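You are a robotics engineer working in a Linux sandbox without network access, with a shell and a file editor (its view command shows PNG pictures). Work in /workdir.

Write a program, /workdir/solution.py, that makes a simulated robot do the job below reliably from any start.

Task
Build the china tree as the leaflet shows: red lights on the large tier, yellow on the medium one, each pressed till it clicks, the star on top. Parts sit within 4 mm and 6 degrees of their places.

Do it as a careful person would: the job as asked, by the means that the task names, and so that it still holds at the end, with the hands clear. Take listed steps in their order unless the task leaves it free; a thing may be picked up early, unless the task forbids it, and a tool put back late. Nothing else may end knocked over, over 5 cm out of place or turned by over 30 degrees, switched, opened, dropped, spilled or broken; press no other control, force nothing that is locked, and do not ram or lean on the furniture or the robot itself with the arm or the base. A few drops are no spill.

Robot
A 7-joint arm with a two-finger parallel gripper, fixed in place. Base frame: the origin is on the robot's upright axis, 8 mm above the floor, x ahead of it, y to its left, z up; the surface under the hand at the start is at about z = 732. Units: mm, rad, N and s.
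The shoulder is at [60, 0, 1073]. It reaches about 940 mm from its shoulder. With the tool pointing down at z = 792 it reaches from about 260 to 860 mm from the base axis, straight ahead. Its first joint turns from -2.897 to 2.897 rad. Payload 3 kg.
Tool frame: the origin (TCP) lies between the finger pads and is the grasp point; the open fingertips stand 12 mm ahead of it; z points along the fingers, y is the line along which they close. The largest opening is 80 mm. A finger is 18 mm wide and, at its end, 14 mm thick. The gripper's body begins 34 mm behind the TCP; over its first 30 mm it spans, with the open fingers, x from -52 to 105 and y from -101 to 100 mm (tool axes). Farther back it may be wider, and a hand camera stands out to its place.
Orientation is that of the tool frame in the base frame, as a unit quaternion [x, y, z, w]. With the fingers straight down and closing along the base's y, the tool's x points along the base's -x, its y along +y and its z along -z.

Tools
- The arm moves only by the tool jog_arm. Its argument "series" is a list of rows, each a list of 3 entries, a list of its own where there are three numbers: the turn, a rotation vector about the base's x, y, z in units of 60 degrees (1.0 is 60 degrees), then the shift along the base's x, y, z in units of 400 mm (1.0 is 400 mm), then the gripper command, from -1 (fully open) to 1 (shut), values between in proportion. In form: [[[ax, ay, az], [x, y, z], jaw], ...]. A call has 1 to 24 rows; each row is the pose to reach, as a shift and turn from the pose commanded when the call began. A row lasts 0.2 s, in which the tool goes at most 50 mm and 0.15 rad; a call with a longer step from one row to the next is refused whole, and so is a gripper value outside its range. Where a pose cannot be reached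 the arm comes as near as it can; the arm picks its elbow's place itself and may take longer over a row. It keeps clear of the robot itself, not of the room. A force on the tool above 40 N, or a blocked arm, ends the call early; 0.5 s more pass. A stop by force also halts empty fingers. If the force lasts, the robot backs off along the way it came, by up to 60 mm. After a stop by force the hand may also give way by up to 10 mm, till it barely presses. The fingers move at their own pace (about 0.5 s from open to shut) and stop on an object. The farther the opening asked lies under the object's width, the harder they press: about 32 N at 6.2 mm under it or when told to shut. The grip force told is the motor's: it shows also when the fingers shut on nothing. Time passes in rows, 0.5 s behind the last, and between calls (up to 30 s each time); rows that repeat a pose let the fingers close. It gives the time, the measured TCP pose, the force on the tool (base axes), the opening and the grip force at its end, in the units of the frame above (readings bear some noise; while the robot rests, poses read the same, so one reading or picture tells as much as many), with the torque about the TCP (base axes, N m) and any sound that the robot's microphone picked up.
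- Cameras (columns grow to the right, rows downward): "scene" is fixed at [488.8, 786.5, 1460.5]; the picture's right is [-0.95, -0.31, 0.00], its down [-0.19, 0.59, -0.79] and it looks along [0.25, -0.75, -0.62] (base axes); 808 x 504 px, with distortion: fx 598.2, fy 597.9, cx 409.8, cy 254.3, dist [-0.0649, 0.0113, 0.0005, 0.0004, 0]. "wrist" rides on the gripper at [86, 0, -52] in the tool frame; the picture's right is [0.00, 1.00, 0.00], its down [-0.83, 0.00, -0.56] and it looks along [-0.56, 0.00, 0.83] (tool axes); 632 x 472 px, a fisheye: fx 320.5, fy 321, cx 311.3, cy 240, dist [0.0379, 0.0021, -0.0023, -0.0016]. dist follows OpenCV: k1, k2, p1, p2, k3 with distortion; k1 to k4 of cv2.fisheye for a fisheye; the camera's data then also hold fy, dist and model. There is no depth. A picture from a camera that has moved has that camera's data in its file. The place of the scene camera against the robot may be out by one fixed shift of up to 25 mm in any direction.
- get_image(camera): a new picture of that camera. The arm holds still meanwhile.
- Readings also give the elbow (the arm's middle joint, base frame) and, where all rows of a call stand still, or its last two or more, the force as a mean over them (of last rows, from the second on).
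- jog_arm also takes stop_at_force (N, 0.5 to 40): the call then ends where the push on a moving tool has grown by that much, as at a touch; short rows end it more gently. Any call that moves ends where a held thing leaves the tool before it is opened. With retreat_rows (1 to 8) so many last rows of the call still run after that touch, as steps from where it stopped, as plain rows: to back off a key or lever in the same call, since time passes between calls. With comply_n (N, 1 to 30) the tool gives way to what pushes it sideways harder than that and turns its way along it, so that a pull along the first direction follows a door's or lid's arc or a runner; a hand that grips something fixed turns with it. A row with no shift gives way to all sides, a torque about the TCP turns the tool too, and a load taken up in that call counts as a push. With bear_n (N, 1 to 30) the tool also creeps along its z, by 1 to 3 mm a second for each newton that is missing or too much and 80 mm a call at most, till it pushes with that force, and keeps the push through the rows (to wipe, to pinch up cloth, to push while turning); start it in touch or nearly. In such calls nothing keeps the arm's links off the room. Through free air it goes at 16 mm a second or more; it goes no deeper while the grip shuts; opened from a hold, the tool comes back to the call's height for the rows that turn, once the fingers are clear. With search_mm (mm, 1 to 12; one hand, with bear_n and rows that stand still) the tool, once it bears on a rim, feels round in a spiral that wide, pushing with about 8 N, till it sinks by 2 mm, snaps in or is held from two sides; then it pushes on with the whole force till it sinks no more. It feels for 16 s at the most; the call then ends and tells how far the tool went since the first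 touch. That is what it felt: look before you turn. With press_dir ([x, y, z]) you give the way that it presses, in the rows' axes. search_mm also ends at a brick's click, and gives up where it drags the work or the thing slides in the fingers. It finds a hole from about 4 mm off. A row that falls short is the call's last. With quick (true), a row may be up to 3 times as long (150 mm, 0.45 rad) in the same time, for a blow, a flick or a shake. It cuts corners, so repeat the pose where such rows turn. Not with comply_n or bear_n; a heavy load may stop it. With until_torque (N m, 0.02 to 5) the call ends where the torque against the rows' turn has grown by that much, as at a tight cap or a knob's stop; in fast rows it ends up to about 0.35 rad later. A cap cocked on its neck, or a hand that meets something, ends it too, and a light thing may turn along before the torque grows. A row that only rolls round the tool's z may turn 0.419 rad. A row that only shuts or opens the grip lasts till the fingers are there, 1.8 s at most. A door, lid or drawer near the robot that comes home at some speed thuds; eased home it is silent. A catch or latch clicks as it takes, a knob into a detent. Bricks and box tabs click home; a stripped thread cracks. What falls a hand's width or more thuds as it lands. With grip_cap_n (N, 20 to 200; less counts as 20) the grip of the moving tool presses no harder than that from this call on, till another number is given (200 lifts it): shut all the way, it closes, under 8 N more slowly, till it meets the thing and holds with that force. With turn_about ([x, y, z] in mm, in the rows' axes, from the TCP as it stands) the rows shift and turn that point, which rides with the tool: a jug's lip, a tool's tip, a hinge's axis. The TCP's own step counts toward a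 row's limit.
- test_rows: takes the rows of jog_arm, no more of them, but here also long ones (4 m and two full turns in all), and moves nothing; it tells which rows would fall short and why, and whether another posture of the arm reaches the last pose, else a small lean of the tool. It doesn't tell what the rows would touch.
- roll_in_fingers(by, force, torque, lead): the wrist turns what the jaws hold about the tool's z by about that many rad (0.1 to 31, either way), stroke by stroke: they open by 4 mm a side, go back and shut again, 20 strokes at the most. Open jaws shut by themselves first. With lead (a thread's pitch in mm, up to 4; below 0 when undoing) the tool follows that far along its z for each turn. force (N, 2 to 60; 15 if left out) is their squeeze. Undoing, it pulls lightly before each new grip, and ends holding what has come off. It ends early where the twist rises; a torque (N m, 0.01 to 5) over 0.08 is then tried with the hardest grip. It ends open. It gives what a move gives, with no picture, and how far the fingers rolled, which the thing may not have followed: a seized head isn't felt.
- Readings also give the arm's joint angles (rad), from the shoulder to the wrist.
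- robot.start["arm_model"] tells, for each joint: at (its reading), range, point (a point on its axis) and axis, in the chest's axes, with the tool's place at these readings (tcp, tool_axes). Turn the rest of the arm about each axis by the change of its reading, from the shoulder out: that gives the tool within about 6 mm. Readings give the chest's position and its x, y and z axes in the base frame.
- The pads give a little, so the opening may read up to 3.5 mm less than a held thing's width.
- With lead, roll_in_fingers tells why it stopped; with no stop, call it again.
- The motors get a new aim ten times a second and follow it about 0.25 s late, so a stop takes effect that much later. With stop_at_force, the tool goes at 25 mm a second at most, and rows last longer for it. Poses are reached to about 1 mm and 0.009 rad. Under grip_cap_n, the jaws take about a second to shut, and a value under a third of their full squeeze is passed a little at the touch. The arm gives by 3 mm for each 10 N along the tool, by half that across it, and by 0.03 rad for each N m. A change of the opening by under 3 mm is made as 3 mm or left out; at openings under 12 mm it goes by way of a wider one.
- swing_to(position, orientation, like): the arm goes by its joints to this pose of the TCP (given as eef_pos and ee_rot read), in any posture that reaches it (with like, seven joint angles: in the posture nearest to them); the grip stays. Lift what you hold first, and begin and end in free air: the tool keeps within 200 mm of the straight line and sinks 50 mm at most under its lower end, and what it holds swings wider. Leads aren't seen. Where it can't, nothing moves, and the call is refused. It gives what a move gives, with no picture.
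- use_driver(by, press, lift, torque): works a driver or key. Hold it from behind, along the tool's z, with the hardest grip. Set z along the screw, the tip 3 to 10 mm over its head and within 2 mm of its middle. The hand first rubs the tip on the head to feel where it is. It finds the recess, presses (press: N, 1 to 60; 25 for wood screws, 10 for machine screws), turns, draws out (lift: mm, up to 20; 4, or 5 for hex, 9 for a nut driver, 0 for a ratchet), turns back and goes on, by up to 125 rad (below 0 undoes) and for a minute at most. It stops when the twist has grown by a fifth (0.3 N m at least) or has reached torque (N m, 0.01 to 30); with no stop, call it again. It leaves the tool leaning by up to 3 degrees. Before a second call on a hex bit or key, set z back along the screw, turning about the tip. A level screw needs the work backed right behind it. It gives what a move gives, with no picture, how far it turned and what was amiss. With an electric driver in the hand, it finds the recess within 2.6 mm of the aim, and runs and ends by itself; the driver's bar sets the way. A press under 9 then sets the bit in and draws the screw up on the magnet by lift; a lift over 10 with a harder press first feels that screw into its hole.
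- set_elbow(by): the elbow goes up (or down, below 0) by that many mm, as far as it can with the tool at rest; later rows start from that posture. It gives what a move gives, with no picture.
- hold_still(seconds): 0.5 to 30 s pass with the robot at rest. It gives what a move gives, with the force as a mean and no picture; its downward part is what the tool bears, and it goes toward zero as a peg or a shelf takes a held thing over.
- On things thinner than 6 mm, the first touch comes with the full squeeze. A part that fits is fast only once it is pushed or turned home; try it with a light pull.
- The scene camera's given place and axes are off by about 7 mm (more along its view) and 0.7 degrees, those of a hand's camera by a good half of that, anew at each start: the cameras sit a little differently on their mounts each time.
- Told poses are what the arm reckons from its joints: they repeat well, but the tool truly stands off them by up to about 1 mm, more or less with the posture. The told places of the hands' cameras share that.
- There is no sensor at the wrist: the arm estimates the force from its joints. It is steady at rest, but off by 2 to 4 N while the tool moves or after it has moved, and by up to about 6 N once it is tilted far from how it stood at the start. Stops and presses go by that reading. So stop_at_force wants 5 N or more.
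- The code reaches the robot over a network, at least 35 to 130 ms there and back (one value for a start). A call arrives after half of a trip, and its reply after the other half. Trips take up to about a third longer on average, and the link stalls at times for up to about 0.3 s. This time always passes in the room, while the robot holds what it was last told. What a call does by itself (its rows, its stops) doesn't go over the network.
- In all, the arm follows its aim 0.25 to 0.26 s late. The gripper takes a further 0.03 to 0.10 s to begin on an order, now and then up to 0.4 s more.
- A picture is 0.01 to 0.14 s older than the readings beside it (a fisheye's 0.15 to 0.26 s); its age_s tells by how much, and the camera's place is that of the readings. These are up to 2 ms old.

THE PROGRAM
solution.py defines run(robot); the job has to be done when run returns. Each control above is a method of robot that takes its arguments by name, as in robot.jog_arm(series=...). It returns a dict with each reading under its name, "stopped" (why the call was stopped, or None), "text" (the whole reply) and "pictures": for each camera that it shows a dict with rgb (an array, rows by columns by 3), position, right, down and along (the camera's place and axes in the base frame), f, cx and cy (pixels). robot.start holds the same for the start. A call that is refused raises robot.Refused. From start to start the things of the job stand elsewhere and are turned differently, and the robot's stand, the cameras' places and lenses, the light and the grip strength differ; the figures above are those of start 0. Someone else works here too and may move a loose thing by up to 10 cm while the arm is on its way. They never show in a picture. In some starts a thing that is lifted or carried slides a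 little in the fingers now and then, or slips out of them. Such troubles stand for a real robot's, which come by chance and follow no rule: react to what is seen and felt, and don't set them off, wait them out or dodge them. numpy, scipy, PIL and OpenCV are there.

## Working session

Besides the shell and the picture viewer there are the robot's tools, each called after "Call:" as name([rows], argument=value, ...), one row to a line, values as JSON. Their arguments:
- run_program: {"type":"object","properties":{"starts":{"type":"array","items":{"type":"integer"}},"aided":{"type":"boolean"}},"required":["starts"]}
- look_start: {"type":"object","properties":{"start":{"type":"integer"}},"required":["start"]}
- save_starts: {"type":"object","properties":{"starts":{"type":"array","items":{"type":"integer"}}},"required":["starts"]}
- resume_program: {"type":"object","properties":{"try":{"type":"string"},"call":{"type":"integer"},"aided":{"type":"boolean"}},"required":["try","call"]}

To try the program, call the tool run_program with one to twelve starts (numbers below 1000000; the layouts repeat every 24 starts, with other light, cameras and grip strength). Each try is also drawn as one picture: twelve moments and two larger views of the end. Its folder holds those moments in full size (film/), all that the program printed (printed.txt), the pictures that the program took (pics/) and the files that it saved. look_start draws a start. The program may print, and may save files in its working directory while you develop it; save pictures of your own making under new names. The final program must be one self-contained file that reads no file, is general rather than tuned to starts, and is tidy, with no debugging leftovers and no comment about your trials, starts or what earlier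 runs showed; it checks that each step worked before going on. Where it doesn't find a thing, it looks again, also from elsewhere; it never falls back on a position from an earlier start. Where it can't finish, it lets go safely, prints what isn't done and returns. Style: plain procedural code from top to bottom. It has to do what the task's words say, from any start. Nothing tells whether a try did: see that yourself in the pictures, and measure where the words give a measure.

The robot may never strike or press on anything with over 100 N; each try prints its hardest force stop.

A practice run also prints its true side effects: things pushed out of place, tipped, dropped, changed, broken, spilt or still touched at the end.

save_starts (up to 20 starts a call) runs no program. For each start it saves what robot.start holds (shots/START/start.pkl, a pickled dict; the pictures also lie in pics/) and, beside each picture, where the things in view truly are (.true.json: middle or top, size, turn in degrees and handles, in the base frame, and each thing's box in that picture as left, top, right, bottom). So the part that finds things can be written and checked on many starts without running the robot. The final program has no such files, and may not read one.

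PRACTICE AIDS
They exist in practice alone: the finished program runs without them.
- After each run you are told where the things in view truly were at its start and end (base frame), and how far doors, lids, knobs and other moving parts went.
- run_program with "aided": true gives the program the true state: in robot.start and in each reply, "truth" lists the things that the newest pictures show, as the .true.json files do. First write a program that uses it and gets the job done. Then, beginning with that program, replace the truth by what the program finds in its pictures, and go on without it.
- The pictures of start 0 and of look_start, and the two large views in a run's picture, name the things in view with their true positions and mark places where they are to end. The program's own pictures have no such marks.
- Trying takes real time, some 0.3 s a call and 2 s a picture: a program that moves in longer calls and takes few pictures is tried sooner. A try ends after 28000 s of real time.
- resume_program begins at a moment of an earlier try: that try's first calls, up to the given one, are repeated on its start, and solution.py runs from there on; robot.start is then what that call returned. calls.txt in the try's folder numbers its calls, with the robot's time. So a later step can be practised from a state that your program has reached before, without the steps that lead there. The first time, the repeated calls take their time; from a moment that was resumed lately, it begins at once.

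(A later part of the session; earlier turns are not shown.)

```bash
cd /workdir && cat src/a_head.py src/c_hand.py src/d_move.py
```

```text
"""Build the china tree in the order of its leaflet.

The hand camera finds and measures every part. A lying light is taken with the
hand leaning over it, turned upright and started in its socket while the tier
still stands firm on the table. Once the tier is stacked, one fingertip presses
each light till it clicks, while the other keeps the tier from tipping.
Units are mm, rad and N, in the base frame.
"""
from contextlib import suppress

import cv2
import numpy as np
from scipy import ndimage
from scipy.optimize import least_squares
from scipy.spatial.transform import Rotation

DEG = np.pi / 180
UP = np.array([0.0, 0.0, 1.0])

# The parts. A tier's origin is the middle of its foot; it has eight lobes, and its
# sockets lie on its x and y axes. A light's or the star's origin is its shoulder.
RIM_RADIUS = {"large": 92.2, "medium": 63.8, "small": 38.9}
RIM_HEIGHT = 9.5
SOCKET_RADIUS = {"large": 89.3, "medium": 62.4}
SOCKET_HEIGHT = 24.0
SEAT_HEIGHT = {"large": 34.0, "medium": 58.0, "small": 54.0, "star": 84.0}
NECK = {"plinth": (20, 74), "large": (53, 73), "medium": (39, 69), "small": (20, 75)}  # width, height
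PROFILE = {  # height over radius
    "plinth": ([0, 10, 11, 27, 28, 55, 74], [87, 84, 45, 45, 34, 28, 12]),
    "large": ([0, 26.5, 27, 34, 80, 97, 105], [78, 78, 58, 57, 24, 24, 8]),
    "medium": ([0, 19.5, 20, 26, 53, 70, 75], [74, 74, 54, 53, 24, 24, 8]),
    "small": ([0, 10, 11, 41, 49], [84, 84, 66, 10, 8]),
}
LIGHTS = ("red", "yellow")
COLOUR = {"large": "red", "medium": "yellow"}
LIGHT_RADIUS = 6.2
LIGHT_SHAPE = np.array([[-10, 2.4], [-9, 3], [-6, 3], [-3, 3], [-0.1, 3], [0, 6.1], [3, 6.2], [7, 6.2], [11, 6.2],
                        [14.5, 5.9], [18, 4.9], [20, 4.1], [22, 3.2], [24, 2.2], [26.3, 1], [27, 0.1]])
STEM = {"red": 10.0, "yellow": 10.0, "star": 13.0}
BLOCK_SIZE = np.array([220.0, 75.0, 20.0])
BLOCK_HOLES = np.array([[x, y, 20.0] for y in (-20, 20) for x in (-83.6, -45.5, -7.5, 30.6)])
STAR_HOLE = np.array([82.0, 0.0, 20.0])
RESTS_ON = {"large": "plinth", "medium": "large", "small": "medium"}
TABLE_ABOUT = 738.0

# The hand, and how it holds things.
CAMERA = np.array([86.0, 0.0, -52.0])
FINGERTIP = 12.3
PICK_LEAN = 50 * DEG
UPRIGHT_TILT = np.pi / 2 - PICK_LEAN
START_DEPTH = 4.8
STAR_GRIP = 31.0
LEDGE = {  # where a fingertip holds a tier down (toward the socket, up), and the opening that spans to the socket
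    "large": (33.0, 58.0, 39.0),
    "medium": (-24.0, 54.0, 78.0),
}

arm = {}     # the robot, its kinematics, the commanded pose and the last reading
eye = {}     # the table's colour and the camera mount's error
world = {}   # the table's height, the parts and the map of everything else


class Trouble(Exception):
    """A step did not work out."""


# ---------------------------------------------------------------- geometry

def unit(v):
    v = np.asarray(v, float)
    return v / (np.linalg.norm(v, axis=-1, keepdims=True) + 1e-12)


def turn(vector):
    return Rotation.from_rotvec(vector).as_matrix()


def turn_z(angle):
    return turn(np.multiply.outer(angle, UP))


def level(angle):
    """The level unit vector(s) at this heading."""
    return np.stack([np.cos(angle), np.sin(angle), np.zeros_like(angle, float)], -1)


def heading(v):
    return np.arctan2(v[..., 1], v[..., 0])


def apart(a, b):
    """Distance seen from above."""
    return np.linalg.norm((a - b)[..., :2], axis=-1)


def wrap(angle, period=2 * np.pi):
    return (angle + period / 2) % period - period / 2


def circle(count):
    return np.arange(count) * 2 * np.pi / count


def combinations(*values):
    return [v.ravel() for v in np.meshgrid(*values, indexing="ij")]


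def tool_axes(azimuth, tilt):
    """Tool orientation(s) with the camera looking toward azimuth. With a positive tilt the
    fingers point that way too; with a negative one the hand leans that way."""
    return turn_z(azimuth) @ turn(np.multiply.outer(np.pi - np.asarray(tilt), [0, 1.0, 0]))


def new_part(kind, position, axes, state="loose"):
    return {"kind": kind, "pos": np.array(position, float), "axes": axes, "state": state}


def on_part(part, points):
    return np.asarray(points) @ part["axes"].T + part["pos"]


def yaw_of(part):
    return heading(part["axes"][:, 0])


def lean_of(part):
    return np.arccos(np.clip(part["axes"][2, 2], -1, 1))


def rim(kind, count, outward=0.0):
    angle = circle(count)
    radius = RIM_RADIUS[kind] * (1 + 0.05 * np.cos(8 * angle)) + outward
    return level(angle) * radius[:, None] + RIM_HEIGHT * UP


def sockets(kind):
    return level(circle(4)) * SOCKET_RADIUS[kind] + SOCKET_HEIGHT * UP


# ---------------------------------------------------------------- keeping clear of things

def box_points(xs, ys, zs):
    return np.stack(combinations(xs, ys, zs), -1).astype(float)


def finger_pieces(opening):
    """Points on the two pads and the two knuckles, in the tool frame."""
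    pad = box_points([-9, 0, 9], [0, 7, 14], [FINGERTIP, 2, -8])
    knuckle = np.concatenate([box_points([-10, 10], [y - 10, y], [z])
                              for y, z in ((15, -8), (20, -17), (26, -26), (26, -35))])
    return [(piece + [0, opening / 2, 0]) * [1, side, 1] for piece in (pad, knuckle) for side in (-1, 1)]


def hand_points(opening):
    """Points of the whole hand in the tool frame, and the room that each needs round it."""
    pieces = [(np.concatenate(finger_pieces(opening)), 1),
              (box_points([-20, 0, 20], np.linspace(-100, 100, 15), [-35]), 4),
              (box_points([0], np.linspace(-80, 80, 9), [-60, -90]), 28),
              (box_points([-53, -33], [-17, 0, 17], [-47, -66, -84]), 4),
              (np.array([[x, y, z] for x, z in ((98, -51), (112, -71), (77, -65), (55, -82)) for y in (-14, 0, 14)]), 4),
              (box_points([0], [0], [-140, -175, -210]), 56),
              (box_points([0], [-65], [-135]), 34)]
    return np.concatenate([p for p, _ in pieces]), np.concatenate([np.full(len(p), room) for p, room in pieces])


def profile_distances(kind):
    radius, height = np.mgrid[:260, :260]
    solid = height <= np.interp(radius, *PROFILE[kind], right=-1)
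    return ndimage.distance_transform_edt(~solid) - ndimage.distance_transform_edt(solid)


PROFILE_DISTANCE = {kind: profile_distances(kind) for kind in PROFILE}


def distance_to(part, points):
    local = (points - part["pos"]) @ part["axes"]
    radius, height = np.hypot(local[..., 0], local[..., 1]), local[..., 2]
    if part["kind"] in PROFILE:
        return PROFILE_DISTANCE[part["kind"]][tuple(np.clip(np.rint([radius, height]), 0, 259).astype(int))]
    if part["kind"] in LIGHTS:
        body = np.hypot(radius, height - np.clip(height, 3, 15)) - LIGHT_RADIUS
        return np.minimum(body, np.hypot(radius, height - np.clip(height, -8, 24)) - 3)
    size = BLOCK_SIZE if part["kind"] == "block" else np.array([50, 10, 54])
    beyond = abs(local - size[2] / 2 * UP) - size / 2
    return np.linalg.norm(np.maximum(beyond, 0), axis=-1) + np.minimum(beyond.max(-1), 0)


def all_parts():
    named = [world[kind] for kind in (*PROFILE, "block", "star") if kind in world]
    return [part for part in named + world["lights"] if part["state"] != "held"]


def map_lookup(values, points):
    cell = np.rint((points - world["map corner"]) / 10).astype(int)[..., :values.ndim]
    return values[tuple(np.moveaxis(np.clip(cell, 0, np.array(values.shape) - 1), -1, 0))]


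def room_to_edge(points):
    """How far these points are inside the bare table top."""
    return map_lookup(world["table map"], points)


def distance_to_all(points, ignore=()):
    distance = map_lookup(world["room map"], points)
    low, high = points.reshape(-1, 3).min(0), points.reshape(-1, 3).max(0)
    for part in all_parts():
        near = np.linalg.norm(part["pos"] - np.clip(part["pos"], low, high)) < (60 if part["kind"] in LIGHTS else 200)
        if near and not any(part is other for other in ignore):
            distance = np.minimum(distance, distance_to(part, points))
    return distance


def in_sight(cameras, spot):
    rays = spot + unit(cameras - spot)[..., None, :] * np.arange(16, 200, 4.0)[:, None]
    lying = [light for light in world["lights"] if light["state"] == "loose"]
    return distance_to_all(rays, lying).min(-1) > 0.5


def map_room(pictures):
    """Carve the space over the table: a point that is seen against bare table or floor is empty."""
    grid = level_grid(world["centre"], 800, 10)
    known = np.min([distance_to(part, grid * [1, 1, 0] + part["pos"] * UP) for part in all_parts()], 0) < 40
    bare = ndimage.binary_closing(np.fmax.reduce(looks_like(pictures, "wood", grid)) > 0.5, iterations=2) | known
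    labels, _ = ndimage.label(ndimage.binary_opening(bare, iterations=2))
    bare = labels == np.bincount(labels[known]).argmax()
    solid = ~bare & (apart(grid, arm["shoulder"]) > 500)
    layers = []
    for height in range(0, 300, 10):
        points = grid[solid] + height * UP
        wood, warm, red = (looks_like(pictures, colour, points) for colour in ("wood", "teak", "red"))
        empty = ((wood > 0.7) | (warm > 0.9) & (red < 0.6)).any(0)
        solid[solid] = ~empty & ~np.isnan(wood).all(0) if height == 0 else ~empty
        layers.append(ndimage.binary_opening(solid, np.ones((2, 2))))
    voxels = np.pad(np.stack(layers, -1), ((0, 0), (0, 0), (0, 14)))
    world["map corner"] = grid[0, 0]
    world["table map"] = 10 * ndimage.distance_transform_edt(bare)
    world["room map"] = 10 * ndimage.distance_transform_edt(~voxels) - 14


def hand_gap(positions, axes, opening, ignore=()):
    """The free room round the hand at each pose; the table counts only where the body would touch it."""
    local, room = hand_points(opening)
    points = positions[:, None] + local @ axes.transpose(0, 2, 1)
    gap = (distance_to_all(points, ignore) - room).min(1)
    over_table = (points[..., 2] - world["table"] - room)[:, room > 1].min(1)
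    return np.where(over_table < -1, -1, gap)


def arm_gap(joints):
    """The free room round the wrist and the forearm."""
    _, _, pivots, axes = forward(joints)
    elbow, wrist = pivots[:, 3], pivots[:, 5]
    points = np.stack([wrist + 60 * axes[:, 5], wrist - 60 * axes[:, 5]]
                      + [wrist + share * (elbow - wrist) for share in (0, 0.2, 0.4, 0.6)], 1)
    return np.minimum(distance_to_all(points), points[..., 2] - world["table"]).min(1) - 75


# ---------------------------------------------------------------- the arm's postures

def forward(joints):
    """The tool's place and axes, and each joint's pivot and axis, for rows of joint angles."""
    rotation, shift = np.eye(3), np.zeros((len(joints), 3))
    pivots, axes = [], []
    for pivot, axis, angle in zip(arm["pivots"], arm["joint axes"], (joints - arm["model angles"]).T):
        pivots.append(rotation @ pivot + shift)
        rotation = rotation @ turn(np.outer(angle, axis))
        axes.append(rotation @ axis)
        shift = pivots[-1] - rotation @ pivot
    return rotation @ arm["model tcp"] + shift, rotation @ arm["model axes"], np.stack(pivots, 1), np.stack(axes, 1)


def inverse(positions, axes, joints=None):
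    """Joint angles, with the elbow up, for rows of tool poses, and which of the poses are reached."""
    low, high = arm["limits"]
    if joints is None:
        joints = np.tile([0, 0.5, 0, 1.9, 0, 0.7, 0], (len(positions), 1))
        joints[:, 0] = heading(positions - 200 * axes[:, :, 2] - arm["shoulder"])
        yaw = np.arctan2(-axes[:, 1, 0] - axes[:, 0, 1], axes[:, 1, 1] - axes[:, 0, 0])
        middle = (low[6] + high[6]) / 2
        joints[:, 6] = middle + wrap(joints[:, 0] - yaw - middle)
    joints = np.clip(joints, low, high)
    for _ in range(30):
        tcp, tool, pivots, joint_axes = forward(joints)
        error = np.hstack([(positions - tcp) / 400, Rotation.from_matrix(axes @ tool.transpose(0, 2, 1)).as_rotvec()])
        effect = np.concatenate([np.cross(joint_axes, tcp[:, None] - pivots) / 400, joint_axes], 2)
        ease = np.clip(np.minimum(joints - low, high - joints) / 0.15, 0.02, 1) * [1, 1, 0.05, 1, 1, 1, 1]
        eased = effect * ease[..., None]
        step = (eased @ np.linalg.solve(effect.transpose(0, 2, 1) @ eased + 2e-4 * np.eye(6), error[..., None]))[..., 0]
        joints = np.clip(joints + step / np.maximum(1, abs(step).max(1, keepdims=True) / 0.4), low, high)
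    return joints, np.linalg.norm(error, axis=1) < 0.003


def rank(positions, axes, cost, opening, hover, ignore=(), near=None):
    """The poses that the hand can come down to from a height of hover, the best first."""
    positions = np.broadcast_to(positions, (len(axes), 3))
    index = np.flatnonzero(np.linalg.norm(positions - 207 * axes[:, :, 2] - arm["shoulder"], axis=1) < 810)
    if len(index):
        gap = hand_gap(positions[index], axes[index], opening, ignore)
        index, gap = index[gap > 0], gap[gap > 0]
    if not len(index):
        return []
    positions, axes, cost = positions[index], axes[index], np.broadcast_to(cost, len(axes))[index]
    below, reached = inverse(positions, axes)
    above, reached_above = inverse(positions + hover * UP, axes, below)
    good = reached & reached_above & (abs(above - below).max(1) < 0.7) & (arm_gap(below) > 0)
    good &= hand_gap(positions + hover * UP, axes, 80, ignore) > 0
    near = np.array(arm["reading"]["joint angles"]) if near is None else near
    low, high = arm["limits"]
    cost = (cost + 4 * ramp(gap, 10, 0) ** 2 + 3 * abs(below[:, 2]) + 3 * ramp(below[:, 3], 1.2, 0.8)
            + 2 * ramp(np.minimum(below - low, high - below)[:, 4:].min(1), 0.3, 0)
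            + abs(above - near) @ [0.1, 0.1, 0.1, 0.1, 0.3, 0.3, 0.2])
    return [{"pos": positions[i], "axes": axes[i], "hover": hover, "joints": above[i], "cost": cost[i], "index": index[i]}
            for i in np.argsort(cost) if good[i]]


def best(poses, purpose):
    if not poses:
        raise Trouble("no room or reach to " + purpose)
    return poses[0]


# ---------------------------------------------------------------- moving

def begin(robot):
    start, model = robot.start, robot.start["arm_model"]
    chest, origin = np.array(start["chest axes"], float), np.array(start["chest position"], float)
    limits = np.array(model["range"], float).T + [[0.12], [-0.12]]
    limits[0, 3] = 0.8
    for state in (arm, eye, world):
        state.clear()
    arm.update({"robot": robot, "reading": start, "opening": 80.0, "held": None, "clicks": 0, "limits": limits,
                "pivots": np.array(model["point"]) @ chest + origin, "joint axes": unit(np.array(model["axis"]) @ chest),
                "model angles": np.array(model["at"]), "model tcp": np.array(model["tcp"]) @ chest + origin,
                "model axes": Rotation.from_matrix((np.array(model["tool_axes"]) @ chest).T).as_matrix()})
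    arm["shoulder"] = arm["pivots"][0]
    arm["pos"], arm["axes"] = tool_pose()
    eye["mount"] = np.zeros(6)
    world.update({"table": TABLE_ABOUT, "lights": []})


def tool_pose():
    return np.array(arm["reading"]["eef_pos"], float), Rotation.from_quat(arm["reading"]["ee_rot"]).as_matrix()


def note(reply):
    """Keep a reading, carry the held part along in the model, and notice when it is gone."""
    arm["reading"] = reply
    arm["clicks"] += "snap" in str(reply.get("heard"))
    if arm["held"]:
        part, (position, axes) = arm["held"], tool_pose()
        set_pose(part, {"pos": position + axes @ arm["held pos"], "axes": axes @ arm["held axes"]})
        if reply["gripper_width"] < 0.3 * arm["held width"] or "left the tool" in (reply["stopped"] or ""):
            part["state"], arm["held"] = "loose", None
            arm["pos"], arm["axes"] = position, axes
            raise Trouble(f"the {part['kind']} part slipped out of the fingers")


def move(position, axes=None, opening=None, pace=40.0, force=None, give=8.0):
    """Go straight to a pose, pace mm a row. With a force, stop at a touch and tell whether there was one."""
    axes = arm["axes"] if axes is None else axes
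    arm["opening"] = arm["opening"] if opening is None else opening
    shift = position - arm["pos"]
    rotation = Rotation.from_matrix(axes @ arm["axes"].T).as_rotvec()
    count = int(np.clip(np.ceil(max(np.linalg.norm(shift) / pace, np.linalg.norm(rotation) / 0.1)), 1, 24))
    rows = [[(rotation * share / (60 * DEG)).tolist(), (shift * share / 400).tolist(), float(1 - arm["opening"] / 40)]
            for share in np.arange(1, count + 1) / count]
    reply = arm["robot"].jog_arm(series=rows, **({"stop_at_force": force} if force else {}))
    touched = bool(force) and "the force on the tool" in (reply["stopped"] or "")
    if touched:
        position = arm["pos"] + unit(shift) * (unit(shift) @ (reply["eef_pos"] - arm["pos"]))
    arm["pos"], arm["axes"] = np.array(position, float), axes
    note(reply)
    if reply["stopped"] and not touched or np.linalg.norm(reply["eef_pos"] - arm["pos"]) > give:
        arm["pos"], arm["axes"] = tool_pose()
        if not arm["held"]:
            arm["opening"] = min(80, reply["gripper_width"] + 6)
        raise Trouble(f"the hand was held up ({reply['stopped']})")
    return touched


def rise(by, **options):
    return move(arm["pos"] + by * UP, **options)


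def set_opening(opening):
    move(arm["pos"], opening=opening)


def feel_down(height, beyond, force=6.0, slack=1.5):
    """Lower the tool gently till it touches, expecting that at this height; tell how far above it ends."""
    for _ in range(4):
        before = arm["pos"][2]
        touched = rise(height - beyond - before, pace=2.0, force=force)
        if not touched or arm["pos"][2] < height + slack or before - arm["pos"][2] < 1:
            break
    return tool_pose()[0][2] - height


def held_points():
    part = arm["held"]
    if part["kind"] in PROFILE:
        points = (level(circle(24)) * np.linspace(0, PROFILE[part["kind"]][0][-1], 5)[:, None, None]).reshape(-1, 3)
    else:
        points = box_points([-5, 5], [-5, 5], [-STEM[part["kind"]], 8, 27])
    return points @ arm["held axes"].T + arm["held pos"]


def path_gap(joints):
    positions, axes, _, _ = forward(joints)
    gap = min(hand_gap(positions, axes, 80).min(), arm_gap(joints).min() + 10)
    lowest = held_points() if arm["held"] else finger_pieces(80)[0]
    points = positions[:, None] + np.concatenate([lowest, hand_points(80)[0]]) @ axes.transpose(0, 2, 1)
    return min(gap, distance_to_all(points[:, :len(lowest)]).min(), points[..., 2].min() - world["table"] - 10)


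def swing(position, axes, joints, splits=3):
    """Go to a pose by the joints; a way that the arm refuses is tried in halves."""
    try:
        reply = arm["robot"].swing_to(position=position.tolist(), like=joints.tolist(),
                                      orientation=Rotation.from_matrix(axes).as_quat().tolist())
    except arm["robot"].Refused:
        if not splits:
            raise
        middle = (joints + arm["reading"]["joint angles"]) / 2
        positions, tools, _, _ = forward(middle[None])
        swing(positions[0], tools[0], middle, splits - 1)
        return swing(position, axes, joints, splits - 1)
    arm["pos"], arm["axes"] = position, axes
    note(reply)
    if reply["stopped"]:
        arm["pos"], arm["axes"] = tool_pose()
        raise Trouble(f"the arm was held up ({reply['stopped']})")


def travel(pose):
    """Go up as far as is needed, swing over, and come down to hover over the pose."""
    ends = np.array([arm["pos"], pose["pos"] + pose["hover"] * UP])
    axes = np.array([arm["axes"], pose["axes"]])
    joints = np.array([arm["reading"]["joint angles"], pose["joints"]])
    for floor in world["table"] + np.arange(60, 480, 20):
        raised = np.maximum(ends, [-np.inf, -np.inf, floor])
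        joints, reached = inverse(raised, axes, joints)
        raised[~reached] = forward(joints)[0][~reached]
        if path_gap(np.linspace(*joints, 40)) > 15:
            break
    else:
        raise Trouble("no free way for the arm")
    if raised[0, 2] > ends[0, 2] + 0.5:
        move(raised[0], pace=25)
    if not arm["held"] and arm["opening"] < 77:
        set_opening(80)
    swing(raised[1], axes[1], joints[1])
    if raised[1, 2] > ends[1, 2] + 0.5:
        move(ends[1], pace=25)


def take_picture():
    note(arm["robot"].hold_still(seconds=0.5))
    raw = arm["robot"].get_image(camera="wrist")["pictures"]["wrist"]
    return develop(dict(raw, hand=(*tool_pose(), arm["reading"]["gripper_width"])))


def look_down_on(point, distance):
    """Take a picture of a point from as nearly above it as can be."""
    azimuth, tilt, farther = combinations(circle(12), np.array([-50, -36, -22, -8]) * DEG, [0, 50, 100])
    axes = tool_axes(azimuth, tilt)
    ahead = CAMERA + np.outer(distance + farther, [-np.sin(22 * DEG), 0, np.cos(22 * DEG)])
    positions = point - np.einsum("nij,nj->ni", axes, ahead)
    travel(best(rank(positions, axes, 8 * abs(tilt + 22 * DEG) + farther / 40, 80, 0), "look"))
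    return take_picture()


def hold(part):
    position, axes = tool_pose()
    part["state"] = "held"
    arm.update({"held": part, "held pos": (part["pos"] - position) @ axes, "held axes": axes.T @ part["axes"],
                "held width": arm["reading"]["gripper_width"]})


def grasp(part, position, axes, opening, width, touch=False):
    """Come down from the hover, to a touch of the fingertips if asked, and shut; tell whether the part is held."""
    hover = arm["pos"]
    move(position + 35 * UP, axes, opening, pace=20)
    above = feel_down(position[2], 3 if touch else 0)
    if above < 2.5:
        if touch:
            rise(1.0)
        set_opening(0)
        if -4 < arm["reading"]["gripper_width"] - width < 2.5:
            part["pos"] = part["pos"] + touch * above * UP
            hold(part)
            return True
        set_opening(opening)
    rise(hover[2] - arm["pos"][2], pace=15)
    return False


def release(state, widen=12.0):
    arm["held"]["state"], arm["held"] = state, None
    set_opening(min(80, arm["reading"]["gripper_width"] + widen))


def tool_for(position, axes):
    """The tool pose(s) that bring the held part to the given pose(s)."""
    tool = axes @ arm["held axes"].T
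    return position - tool @ arm["held pos"], tool


def peck(position, axes, depth, offsets, force=6.0, slack=2.0):
    """Lower the held part into a seat of this depth, trying one sideways offset after another."""
    for offset in offsets:
        move(position + offset + (depth + 4) * UP, axes, pace=20)
        if feel_down(position[2], 4, force, slack) < slack:
            return offset
        rise(max(position[2] + depth + 4 - arm["pos"][2], 4))
    raise Trouble(f"the {arm['held']['kind']} part does not go into its seat")


def search_pattern(along, across, azimuth=0.0):
    """Offsets in an ellipse with these half axes, the nearest first."""
    row, column = combinations(np.arange(-4, 5), np.arange(-6, 7))
    offsets = 1.6 * np.stack([column + row % 2 / 2, row * 0.87, 0 * row], -1)
    size = np.hypot(offsets[:, 0] / along, offsets[:, 1] / across)
    return offsets[np.argsort(size)[:np.sum(size <= 1)]] @ turn_z(azimuth).T
```

```bash
cd /workdir && cat src/f_job.py
```

```text
# ---------------------------------------------------------------- the plinth and the tiers

def plan_china(part, targets):
    """A grasp on the part's neck with which it can be put at one of the targets (position, axes)."""
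    width, height = NECK[part["kind"]]
    azimuth, tilt = combinations(circle(24), np.array([-40, -32, -24, -16, -8, 0, 8, 16]) * DEG)
    grasps = rank(on_part(part, np.outer(height + 5 * abs(tilt), UP)), part["axes"] @ tool_axes(azimuth, tilt),
                  4 * abs(tilt) + 4 * np.maximum(tilt, 0), width + 20, 70, [part])
    positions, axes = (np.array(column) for column in zip(*targets))
    plans = []
    for pick in grasps[:12]:
        tools = axes @ part["axes"].T @ pick["axes"]
        places = rank(positions + axes @ part["axes"].T @ (pick["pos"] - part["pos"]), tools, 0, width + 20, 70,
                      [part], pick["joints"])
        plans += [(pick, place) for place in places[:1]]
    plans.sort(key=lambda plan: plan[0]["cost"] + 2 * plan[1]["cost"])
    return best(plans, f"move the {part['kind']} part")


def take_china(part, targets):
    """Take the plinth or a tier by its neck, and give the planned pose for putting it down."""
    for _ in range(4):
        pick, place = plan_china(part, targets)
        travel(pick)
        before = dict(part)
        moved = measure(part, take_picture())
        turned = wrap(yaw_of(part) - yaw_of(before))
        if moved < 10 and abs(turned) < 10 * DEG:
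            width = NECK[part["kind"]][0]
            if grasp(part, pick["pos"] + part["pos"] - before["pos"], pick["axes"], width + 20, width):
                arm["held pos"][1] = 0
                return place
    raise Trouble(f"the {part['kind']} part cannot be taken")


def place_plinth():
    """Draw the plinth a little nearer if it stands at the end of the arm's reach."""
    plinth = world["plinth"]
    measure(plinth, look_down_on(plinth["pos"], 230))
    too_far = min(apart(plinth["pos"], arm["shoulder"]) - 715, 42 - plinth.get("drawn", 0))
    inward = unit((arm["shoulder"] - plinth["pos"]) * [1, 1, 0])
    for shift in np.arange(too_far, 12, -8):
        for angle in np.array([0, 20, -20, 40, -40]) * DEG:
            target = plinth["pos"] + shift * turn_z(angle) @ inward
            if distance_to_all(target + 74 * level(circle(60)) + 8 * UP, [plinth]).min() > 8:
                take_china(plinth, [(target, plinth["axes"])])
                plinth["drawn"] = 42
                position, _ = tool_for(target, plinth["axes"])
                rise(6)
                move(position + 6 * UP, pace=10)
                feel_down(position[2], 3, 9)
                return release("loose", 20)


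def seat_of(kind):
    """Where a tier belongs: position, yaw, and the turn after which it looks the same."""
    below = world[RESTS_ON[kind]]
    yaw = heading(below["pos"] - arm["shoulder"]) if kind == "large" else yaw_of(below)
    return below["pos"] + SEAT_HEIGHT[kind] * UP, yaw + 45 * DEG, (45 if kind == "small" else 90) * DEG


def is_seated(kind):
    tier, (position, yaw, period) = world[kind], seat_of(kind)
    in_line = kind == "large" or abs(wrap(yaw_of(tier) - yaw, period)) < 3.5 * DEG
    return np.linalg.norm(tier["pos"] - position) < 3.5 and lean_of(tier) < 3 * DEG and in_line


def seat_tier(kind, yaws=None):
    """Put a tier on the part below it, or lift it and put it back if it sits badly or is to be turned."""
    tier, below = world[kind], world[RESTS_ON[kind]]
    for _ in range(3):
        if tier["state"] == "loose":
            measure(below, look_down_on(below["pos"], 230))
        position, yaw, period = seat_of(kind)
        targets = [(position, turn_z(angle)) for angle in (yaw + np.arange(0, 6.28, period) if yaws is None else yaws)]
        place = take_china(tier, targets)
        depth = PROFILE[below["kind"]][1][0] - SEAT_HEIGHT[kind]
        travel(dict(place, hover=depth + 18))
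        found, _, quality = fit(tier, [take_picture()], (3, 3, 3, 2, 2, 3), reaches=(14, 6, 3, 2))
        if quality > 0.55:
            set_pose(tier, found)
            hold(tier)
        peck(*tool_for(*targets[place["index"]]), depth, search_pattern(3.5, 3.5), force=9)
        release("fitted", 20)
        below["state"] = "fitted"
        rise(70, pace=25)
        set_opening(80)
        measure(tier, take_picture())
        if is_seated(kind):
            return
    raise Trouble(f"the {kind} tier does not sit well")


def put_on_table(part, targets):
    """Move a tier to one of these free places (position, axes)."""
    place = take_china(part, targets)
    travel(place)
    position, axes = tool_for(*targets[place["index"]])
    move(position + 20 * UP, axes, pace=20)
    feel_down(position[2], 4, 9)
    release("loose", 20)
    set_pose(part, {"pos": targets[place["index"]][0], "axes": targets[place["index"]][1]})
    rise(70, pace=25)


# ---------------------------------------------------------------- the lights

def light_grasps(light):
    """Ways to take a lying light, as arrays: position, axes, cost and whether it is taken end to end.
    The first way is the one that leans over its tip."""
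    tilts = np.array([0, -45, -35, -25, -12, 12, 24]) * DEG
    ways = [(0, -PICK_LEAN, 13, 0)]
    ways += [(quarter, tilt, along, 0) for quarter in (0, 2) for tilt in tilts for along in (7, 2, 12)]
    ways += [(quarter, tilt, 8.5, aside) for quarter in (1, 3) for tilt in tilts for aside in (0, -4, 4)]
    quarter, tilt, along, aside = np.array(ways).T
    axis = light["axes"][:, 2]
    azimuth = heading(axis) + quarter * np.pi / 2
    height = FINGERTIP * np.cos(tilt) + 9 * abs(np.sin(tilt)) - LIGHT_RADIUS
    back = aside - 3 * np.sin(tilt)
    back[0] = 0
    positions = light["pos"] + np.outer(along, axis) + back[:, None] * level(azimuth) + np.outer(height, UP)
    endwise = quarter % 2 == 1
    return positions, tool_axes(azimuth, tilt), abs(tilt) + abs(along - 7) / 5 + abs(aside) / 3 + 5 * endwise, endwise


def leaning_grasp(light):
    positions, axes, _, _ = light_grasps(light)
    return [pose for pose in rank(positions[:1], axes[:1], 0, 22, 85, [light]) if pose["cost"] < 5]


def refind(light, picture):
    """Find a lying light again in a close picture; tell whether it still lies as it did."""
    others = [middle_of(other) for other in lights_of(light["kind"]) if other is not light]
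    found = [new for new in find_lights(light["kind"], [picture], middle_of(light), 140)
             if all(apart(middle_of(new), other) > 8 for other in others)]
    if not found:
        raise Trouble(f"a {light['kind']} light is not where it was")
    new = min(found, key=lambda new: apart(middle_of(new), middle_of(light)))
    same = apart(middle_of(new), middle_of(light)) < 4 and new["axes"][:, 2] @ light["axes"][:, 2] > np.cos(8 * DEG)
    light.update(pos=new["pos"], axes=new["axes"])
    return same


def plan_laying(light, position, axes):
    """Where to lay a light, held by the tool at this pose, so that it is easy to take with a leaning hand."""
    block, spots = world["block"], free_spots(42)
    cost = (apart(spots, block["pos"]) / 300 + 3 * ramp(distance_to(block, spots), 130, 60)
            + 3 * ramp(apart(spots, world["plinth"]["pos"]), 260, 140) + 2 * ramp(room_to_edge(spots), 160, 70))
    index, yaw = combinations(np.argsort(cost)[:30], circle(12))
    laid_axes = turn_z(yaw) @ turn([0, np.pi / 2, 0])
    laid = spots[index] + LIGHT_RADIUS * UP - 8.5 * level(yaw)
    over, leaning, _, _ = light_grasps(new_part(light["kind"], np.zeros(3), turn([0, np.pi / 2, 0])))
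    wrists = laid + 130 * level(yaw)
    cost = cost[index] + 3 * ramp(apart(wrists, world["plinth"]["pos"]), 260, 160)
    picks = rank(laid + turn_z(yaw) @ over[0], turn_z(yaw) @ leaning[0], cost, 40, 85, [light])[:60]
    chosen = [pick["index"] for pick in picks]
    if not chosen:
        return []
    axis = light["axes"][:, 2]
    flatten = turn(np.arcsin(axis[2]) * unit(np.cross(UP, axis)))
    turns = turn_z(yaw[chosen] - heading(axis)) @ flatten
    return rank(laid[chosen] + turns @ (position - light["pos"]), turns @ axes, [pick["cost"] for pick in picks],
                50, 45, [light])


def lay_down(light):
    pose = best(plan_laying(light, *tool_pose()), "lay a light down")
    travel(pose)
    move(pose["pos"] + 14 * UP, pace=20)
    feel_down(pose["pos"][2], 3)
    release("loose")
    light["pos"][2] = world["table"] + LIGHT_RADIUS
    rise(20, pace=10)


def move_aside(light):
    """Take a light whichever way it can be taken, and lay it in the open."""
    for _ in range(4):
        positions, axes, cost, endwise = light_grasps(light)
        ways = []
        for group, opening, extra in ((~endwise, 24, 0), (~endwise, 17, 1.5), (endwise, 46, 0)):
            ways += [dict(pose, index=np.flatnonzero(group)[pose["index"]], opening=opening)
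                     for pose in rank(positions[group], axes[group], cost[group] + extra, opening, 85, [light])]
        pose = best(sorted(ways, key=lambda way: way["cost"]), f"take a {light['kind']} light")
        travel(pose)
        if refind(light, take_picture()):
            positions, axes, _, _ = light_grasps(light)
            way = pose["index"]
            if grasp(light, positions[way], axes[way], pose["opening"], 37 if endwise[way] else 12.4, touch=True):
                return lay_down(light)
    raise Trouble(f"a {light['kind']} light cannot be taken")


def clear_round_plinth():
    """Take away the lights that the growing tree would cover or shut in."""
    for colour in LIGHTS:
        for light in lights_of(colour, "loose"):
            offset = middle_of(light) - world["plinth"]["pos"]
            outward = unit((world["plinth"]["pos"] - arm["shoulder"]) * [1, 1, 0])
            if apart(offset, outward * np.clip(offset @ outward, 0, 200)) < 175:
                move_aside(light)


def check_held(part, picture):
    """Measure a held light across the camera's view; tell how far its end is from where it should be."""
    end = on_part(part, -STEM[part["kind"]] * UP)
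    sideways = tool_pose()[1][:, 1]
    across = unit(np.cross(end - camera_pose(picture)[0], sideways))
    frame = np.stack([sideways, across, np.cross(sideways, across)], 1)
    found, _, quality = fit(part, [picture], (1, 2, 0, 0, 0, 2), frame, reaches=(10, 4, 2))
    shift = on_part(found, -STEM[part["kind"]] * UP) - end
    part["pos"] = part["pos"] + shift
    hold(part)
    return abs(shift @ across) if quality > 0.3 else np.inf


def take_lying(light):
    """Take a lying light with the hand leaning over its tip, so that it can be turned upright."""
    for _ in range(8):
        poses = leaning_grasp(light)
        if not poses:
            move_aside(light)
            continue
        travel(poses[0])
        if refind(light, take_picture()):
            positions, axes, _, _ = light_grasps(light)
            if grasp(light, positions[0], axes[0], 22, 2 * LIGHT_RADIUS, touch=True):
                return
    raise Trouble(f"a {light['kind']} light cannot be taken")


def take_from_block(part, height, back, tilt, azimuths, width):
    """Take a standing light or the star, this far over its shoulder and back from its axis."""
    block = world["block"]
    for _ in range(4):
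        azimuth = yaw_of(block) + azimuths
        offsets = height * UP - back * level(azimuth)
        pose = best(rank(part["pos"] + offsets, tool_axes(azimuth, tilt), 0, width + 10, 70, [part]), "reach into the block")
        travel(pose)
        picture = take_picture()
        if measure(block, picture) > 5:
            continue
        if not stands_in(part["kind"], [picture], part["pos"]):
            part["state"] = "loose"
            break
        if grasp(part, part["pos"] + offsets[pose["index"]], pose["axes"], width + 10, width):
            return rise(18, pace=8)
    raise Trouble(f"the {part['kind']} part cannot be taken from the block")


def lever(tier, socket, side, tip):
    """The tool pose with one fingertip on the tier's ledge and the other this high over a socket."""
    radius, height, opening = LEDGE[tier["kind"]]
    span = SOCKET_RADIUS[tier["kind"]] - radius
    outward = level(circle(4)[socket])
    rock = turn(np.cross(UP, outward) * np.arcsin((height - SOCKET_HEIGHT - tip) / span))
    position = radius * outward + height * UP + rock @ ((span - 7 - opening / 2) * outward + FINGERTIP * UP)
    yaw = turn_z(yaw_of(tier))
    return tier["pos"] + yaw @ position, yaw @ rock @ tool_axes(heading(outward) + side * np.pi / 2, 0)


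def lever_poses(tier, socket):
    positions, axes = (np.array(column) for column in zip(*[lever(tier, socket, side, 36) for side in (1, -1)]))
    poses = rank(positions, axes, 0, LEDGE[tier["kind"]][2], 45, [tier] + lights_on(tier))
    return [dict(pose, side=(1, -1)[pose["index"]]) for pose in poses]


def socket_poses(tier):
    """Poses for starting a light in a tier's free sockets, with the tilted hand facing the tier."""
    taken = [light["socket"] for light in lights_on(tier)]
    socket, bearing = combinations([i for i in range(4) if i not in taken], np.arange(-75, 76, 15) * DEG)
    holes = on_part(tier, sockets(tier["kind"])[socket])
    azimuth = heading(tier["pos"] - holes) + bearing
    poses = rank(holes - 8.7 * level(azimuth) + 19 * UP, tool_axes(azimuth, UPRIGHT_TILT), bearing ** 2, 22, 95,
                 near=np.array([0, 0, 0, 2, 0, 0.7, -0.8]))
    return [dict(pose, socket=socket[pose["index"]], azimuth=azimuth[pose["index"]]) for pose in poses if pose["cost"] < 9]


def sockets_in_reach(tier):
    return len({pose["socket"] for pose in socket_poses(tier)}) == 4 - len(lights_on(tier))


def bring_to_hand(tier):
    """Move a tier to where the hand gets at all of its free sockets."""
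    spots = free_spots(PROFILE[tier["kind"]][0][-1] + 25, [tier] + lights_on(tier))
    cost = (abs(apart(spots, arm["shoulder"]) - 560) / 40 + apart(spots, tier["pos"]) / 200
            + 6 * ramp(distance_to_all(spots + 5 * UP, [tier]) - RIM_RADIUS[tier["kind"]], 140, 30))
    for spot in spots[np.argsort(cost)[:40]]:
        yaw = heading(spot - arm["shoulder"]) + np.pi / 4
        targets = [(spot, axes) for axes in turn_z(yaw + circle(4)) if sockets_in_reach(dict(tier, pos=spot, axes=axes))]
        if targets:
            return put_on_table(tier, targets)
    raise Trouble(f"no place to work on the {tier['kind']} tier")


def stem_showing(light, picture):
    """How much of a held light's stem is seen, in mm."""
    points = on_part(light, np.outer(np.linspace(-9.75, -0.25, 20), UP))
    return 10 * np.mean(sample(picture[light["kind"]], project(picture, points)) > 0.4)


def start_in_socket(light, tier):
    """Push the held light's stem just far enough into a free socket to stay there."""
    for _ in range(3):
        pose = best(socket_poses(tier), "reach a socket")
        travel(pose)
        picture = take_picture()
        if measure(tier, picture) < 5:
            break
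    hole = on_part(tier, sockets(tier["kind"])[pose["socket"]])
    for offset in search_pattern(5, 1.7, pose["azimuth"]):
        if check_held(light, picture) > 2.5:
            raise Trouble("a light has slid in the fingers")
        mouth = tool_pose()[0] + hole - light["pos"] + offset + STEM[light["kind"]] * UP
        move(mouth + 25 * UP, pace=20)
        feel_down(mouth[2] + 1.5, 0)
        unloaded = arm["reading"]["wrist_force"][2]
        for _ in range(10):
            missing = START_DEPTH - mouth[2] + tool_pose()[0][2]
            if missing < 0.4 or arm["reading"]["wrist_force"][2] - unloaded > 11:
                break
            move(arm["pos"] + min(1.6, missing + 0.3) * pressing())
        if missing < 1.0:
            move(arm["pos"] - (tool_pose()[0][2] - arm["pos"][2]) * pressing())
            if stem_showing(light, take_picture()) < 7.5:
                release("started", 9)
                light.update(pos=hole, axes=np.eye(3), holder=tier["kind"], socket=pose["socket"])
                return rise(35, pace=10)
        move(mouth + 25 * UP, pace=5)
        picture = take_picture()
    raise Trouble(f"a {light['kind']} light does not go into its socket")


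def pressing():
    """The way to drive the yielding arm so that it pushes straight down."""
    return -UP - 0.3 * level(heading(arm["pos"] - arm["shoulder"]))


def press_home(light, tier):
    """Bear on the tier's ledge with one finger, and rock the hand so that the other presses the light till it clicks."""
    for _ in range(3):
        pose = best(lever_poses(tier, light["socket"]), "press a light")
        travel(pose)
        picture = take_picture()
        if measure(tier, picture) < 5:
            break
    if not stands_in(light["kind"], [picture], light["pos"] + 5 * UP):
        light["state"] = "loose"
        raise Trouble(f"a {light['kind']} light does not stand in its socket")
    stroke = [lever(tier, light["socket"], pose["side"], tip) for tip in (36, 34.5, 26)]
    clicks = arm["clicks"]
    move(stroke[0][0] + 30 * UP, stroke[0][1], LEDGE[tier["kind"]][2], pace=5)
    above = feel_down(stroke[0][0][2], 4)
    for depth in (11, 12, 13, 13, 13) if abs(above) < 3 else ():
        for (position, axes), pace in zip(stroke[1:], (3, 0.6)):
            move(position + above * UP + depth * pressing(), axes, pace=pace, give=20)
        if arm["clicks"] > clicks:
            light["state"] = "fitted"
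            break
    move(stroke[0][0] + max(above, 0) * UP, stroke[0][1], pace=5)
    rise(30, pace=15)
    if light["state"] != "fitted":
        raise Trouble(f"a {light['kind']} light does not click")


def start_light(kind):
    """Start one more light in a tier that stands on the table."""
    tier, colour = world[kind], COLOUR[kind]
    if not sockets_in_reach(tier):
        bring_to_hand(tier)
    lights = lights_of(colour, "standing") or sorted(lights_of(colour, "loose"), key=lambda light: not leaning_grasp(light))
    if not lights:
        raise Trouble(f"a {colour} light is missing")
    if lights[0]["state"] == "standing":
        take_from_block(lights[0], 16.5, 7, UPRIGHT_TILT, circle(24), 2 * LIGHT_RADIUS)
    else:
        take_lying(lights[0])
    start_in_socket(lights[0], tier)


def click_lights(kind):
    for light in sorted(lights_of(COLOUR[kind], "started"), key=lambda light: light["socket"]):
        press_home(light, world[kind])


# ---------------------------------------------------------------- the star

def star_poses(tilts):
    top = world["small"]["pos"] + SEAT_HEIGHT["star"] * UP
    azimuth, tilt = combinations(yaw_of(world["medium"]) + circle(4), tilts)
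    poses = rank(top + STAR_GRIP * UP, tool_axes(azimuth, tilt), 4 * abs(tilt), 20, 35, [world["star"]])
    return [dict(pose, tilt=tilt[pose["index"]]) for pose in poses]


def fit_star():
    star, small = world["star"], world["small"]
    tilt = best(star_poses(np.array([0, -10, -20]) * DEG), "reach the top")["tilt"]
    take_from_block(star, STAR_GRIP, 0, tilt, circle(2), 7.5)
    pose = best(star_poses([tilt]), "reach the top")
    travel(pose)
    measure(small, take_picture())
    position = tool_pose()[0] + small["pos"] + SEAT_HEIGHT["star"] * UP - star["pos"]
    peck(position, pose["axes"], STEM["star"], search_pattern(5, 1.7, heading(pose["axes"][:, 0])), force=12)
    release("fitted")
    rise(60, pace=15)


# ---------------------------------------------------------------- the job

def put_away():
    """Set whatever is in the hand down on a free spot of the table."""
    part = arm["held"]
    if not part:
        return
    spots = free_spots(PROFILE[part["kind"]][0][-1] + 15 if part["kind"] in PROFILE else 70)
    index, yaw = combinations(np.argsort(apart(spots, arm["pos"]))[:20], circle(12))
    height = -(held_points() @ arm["axes"][2]).min()
    poses = rank(spots[index] + max(height, 16) * UP, turn_z(yaw) @ arm["axes"], 0, 80, 40)
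    travel(best(poses, f"put the {part['kind']} part down"))
    feel_down(poses[0]["pos"][2], 6, 9, 8)
    release("loose", 20)
    rise(70, pace=20)


def attempt(name, step, *arguments):
    """Do a step; after trouble, empty the hand, look over the table again and go on with it."""
    for tries in range(4):
        try:
            if tries:
                put_away()
                if step is not survey:
                    survey()
            step(*arguments)
            return True
        except (Trouble, arm["robot"].Refused) as trouble:
            print(f"{name}: {trouble}")
    return False


def run(robot):
    begin(robot)
    steps = [("finding the parts", survey),
             *[(f"starting red light {number}", start_light, "large") for number in (1, 2, 3, 4)],
             ("clearing round the plinth", clear_round_plinth),
             ("the plinth", place_plinth),
             ("the large tier", seat_tier, "large"),
             ("clicking the red lights", click_lights, "large"),
             *[(f"starting yellow light {number}", start_light, "medium") for number in (1, 2, 3, 4)],
             ("the medium tier", seat_tier, "medium"),
             ("clicking the yellow lights", click_lights, "medium"),
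             ("the small tier", seat_tier, "small"),
             ("the star", fit_star)]
    while steps and attempt(*steps[0]):
        steps.pop(0)
    print("Not done: " + ", ".join(step[0] for step in steps) if steps else "The tree is built.")
```

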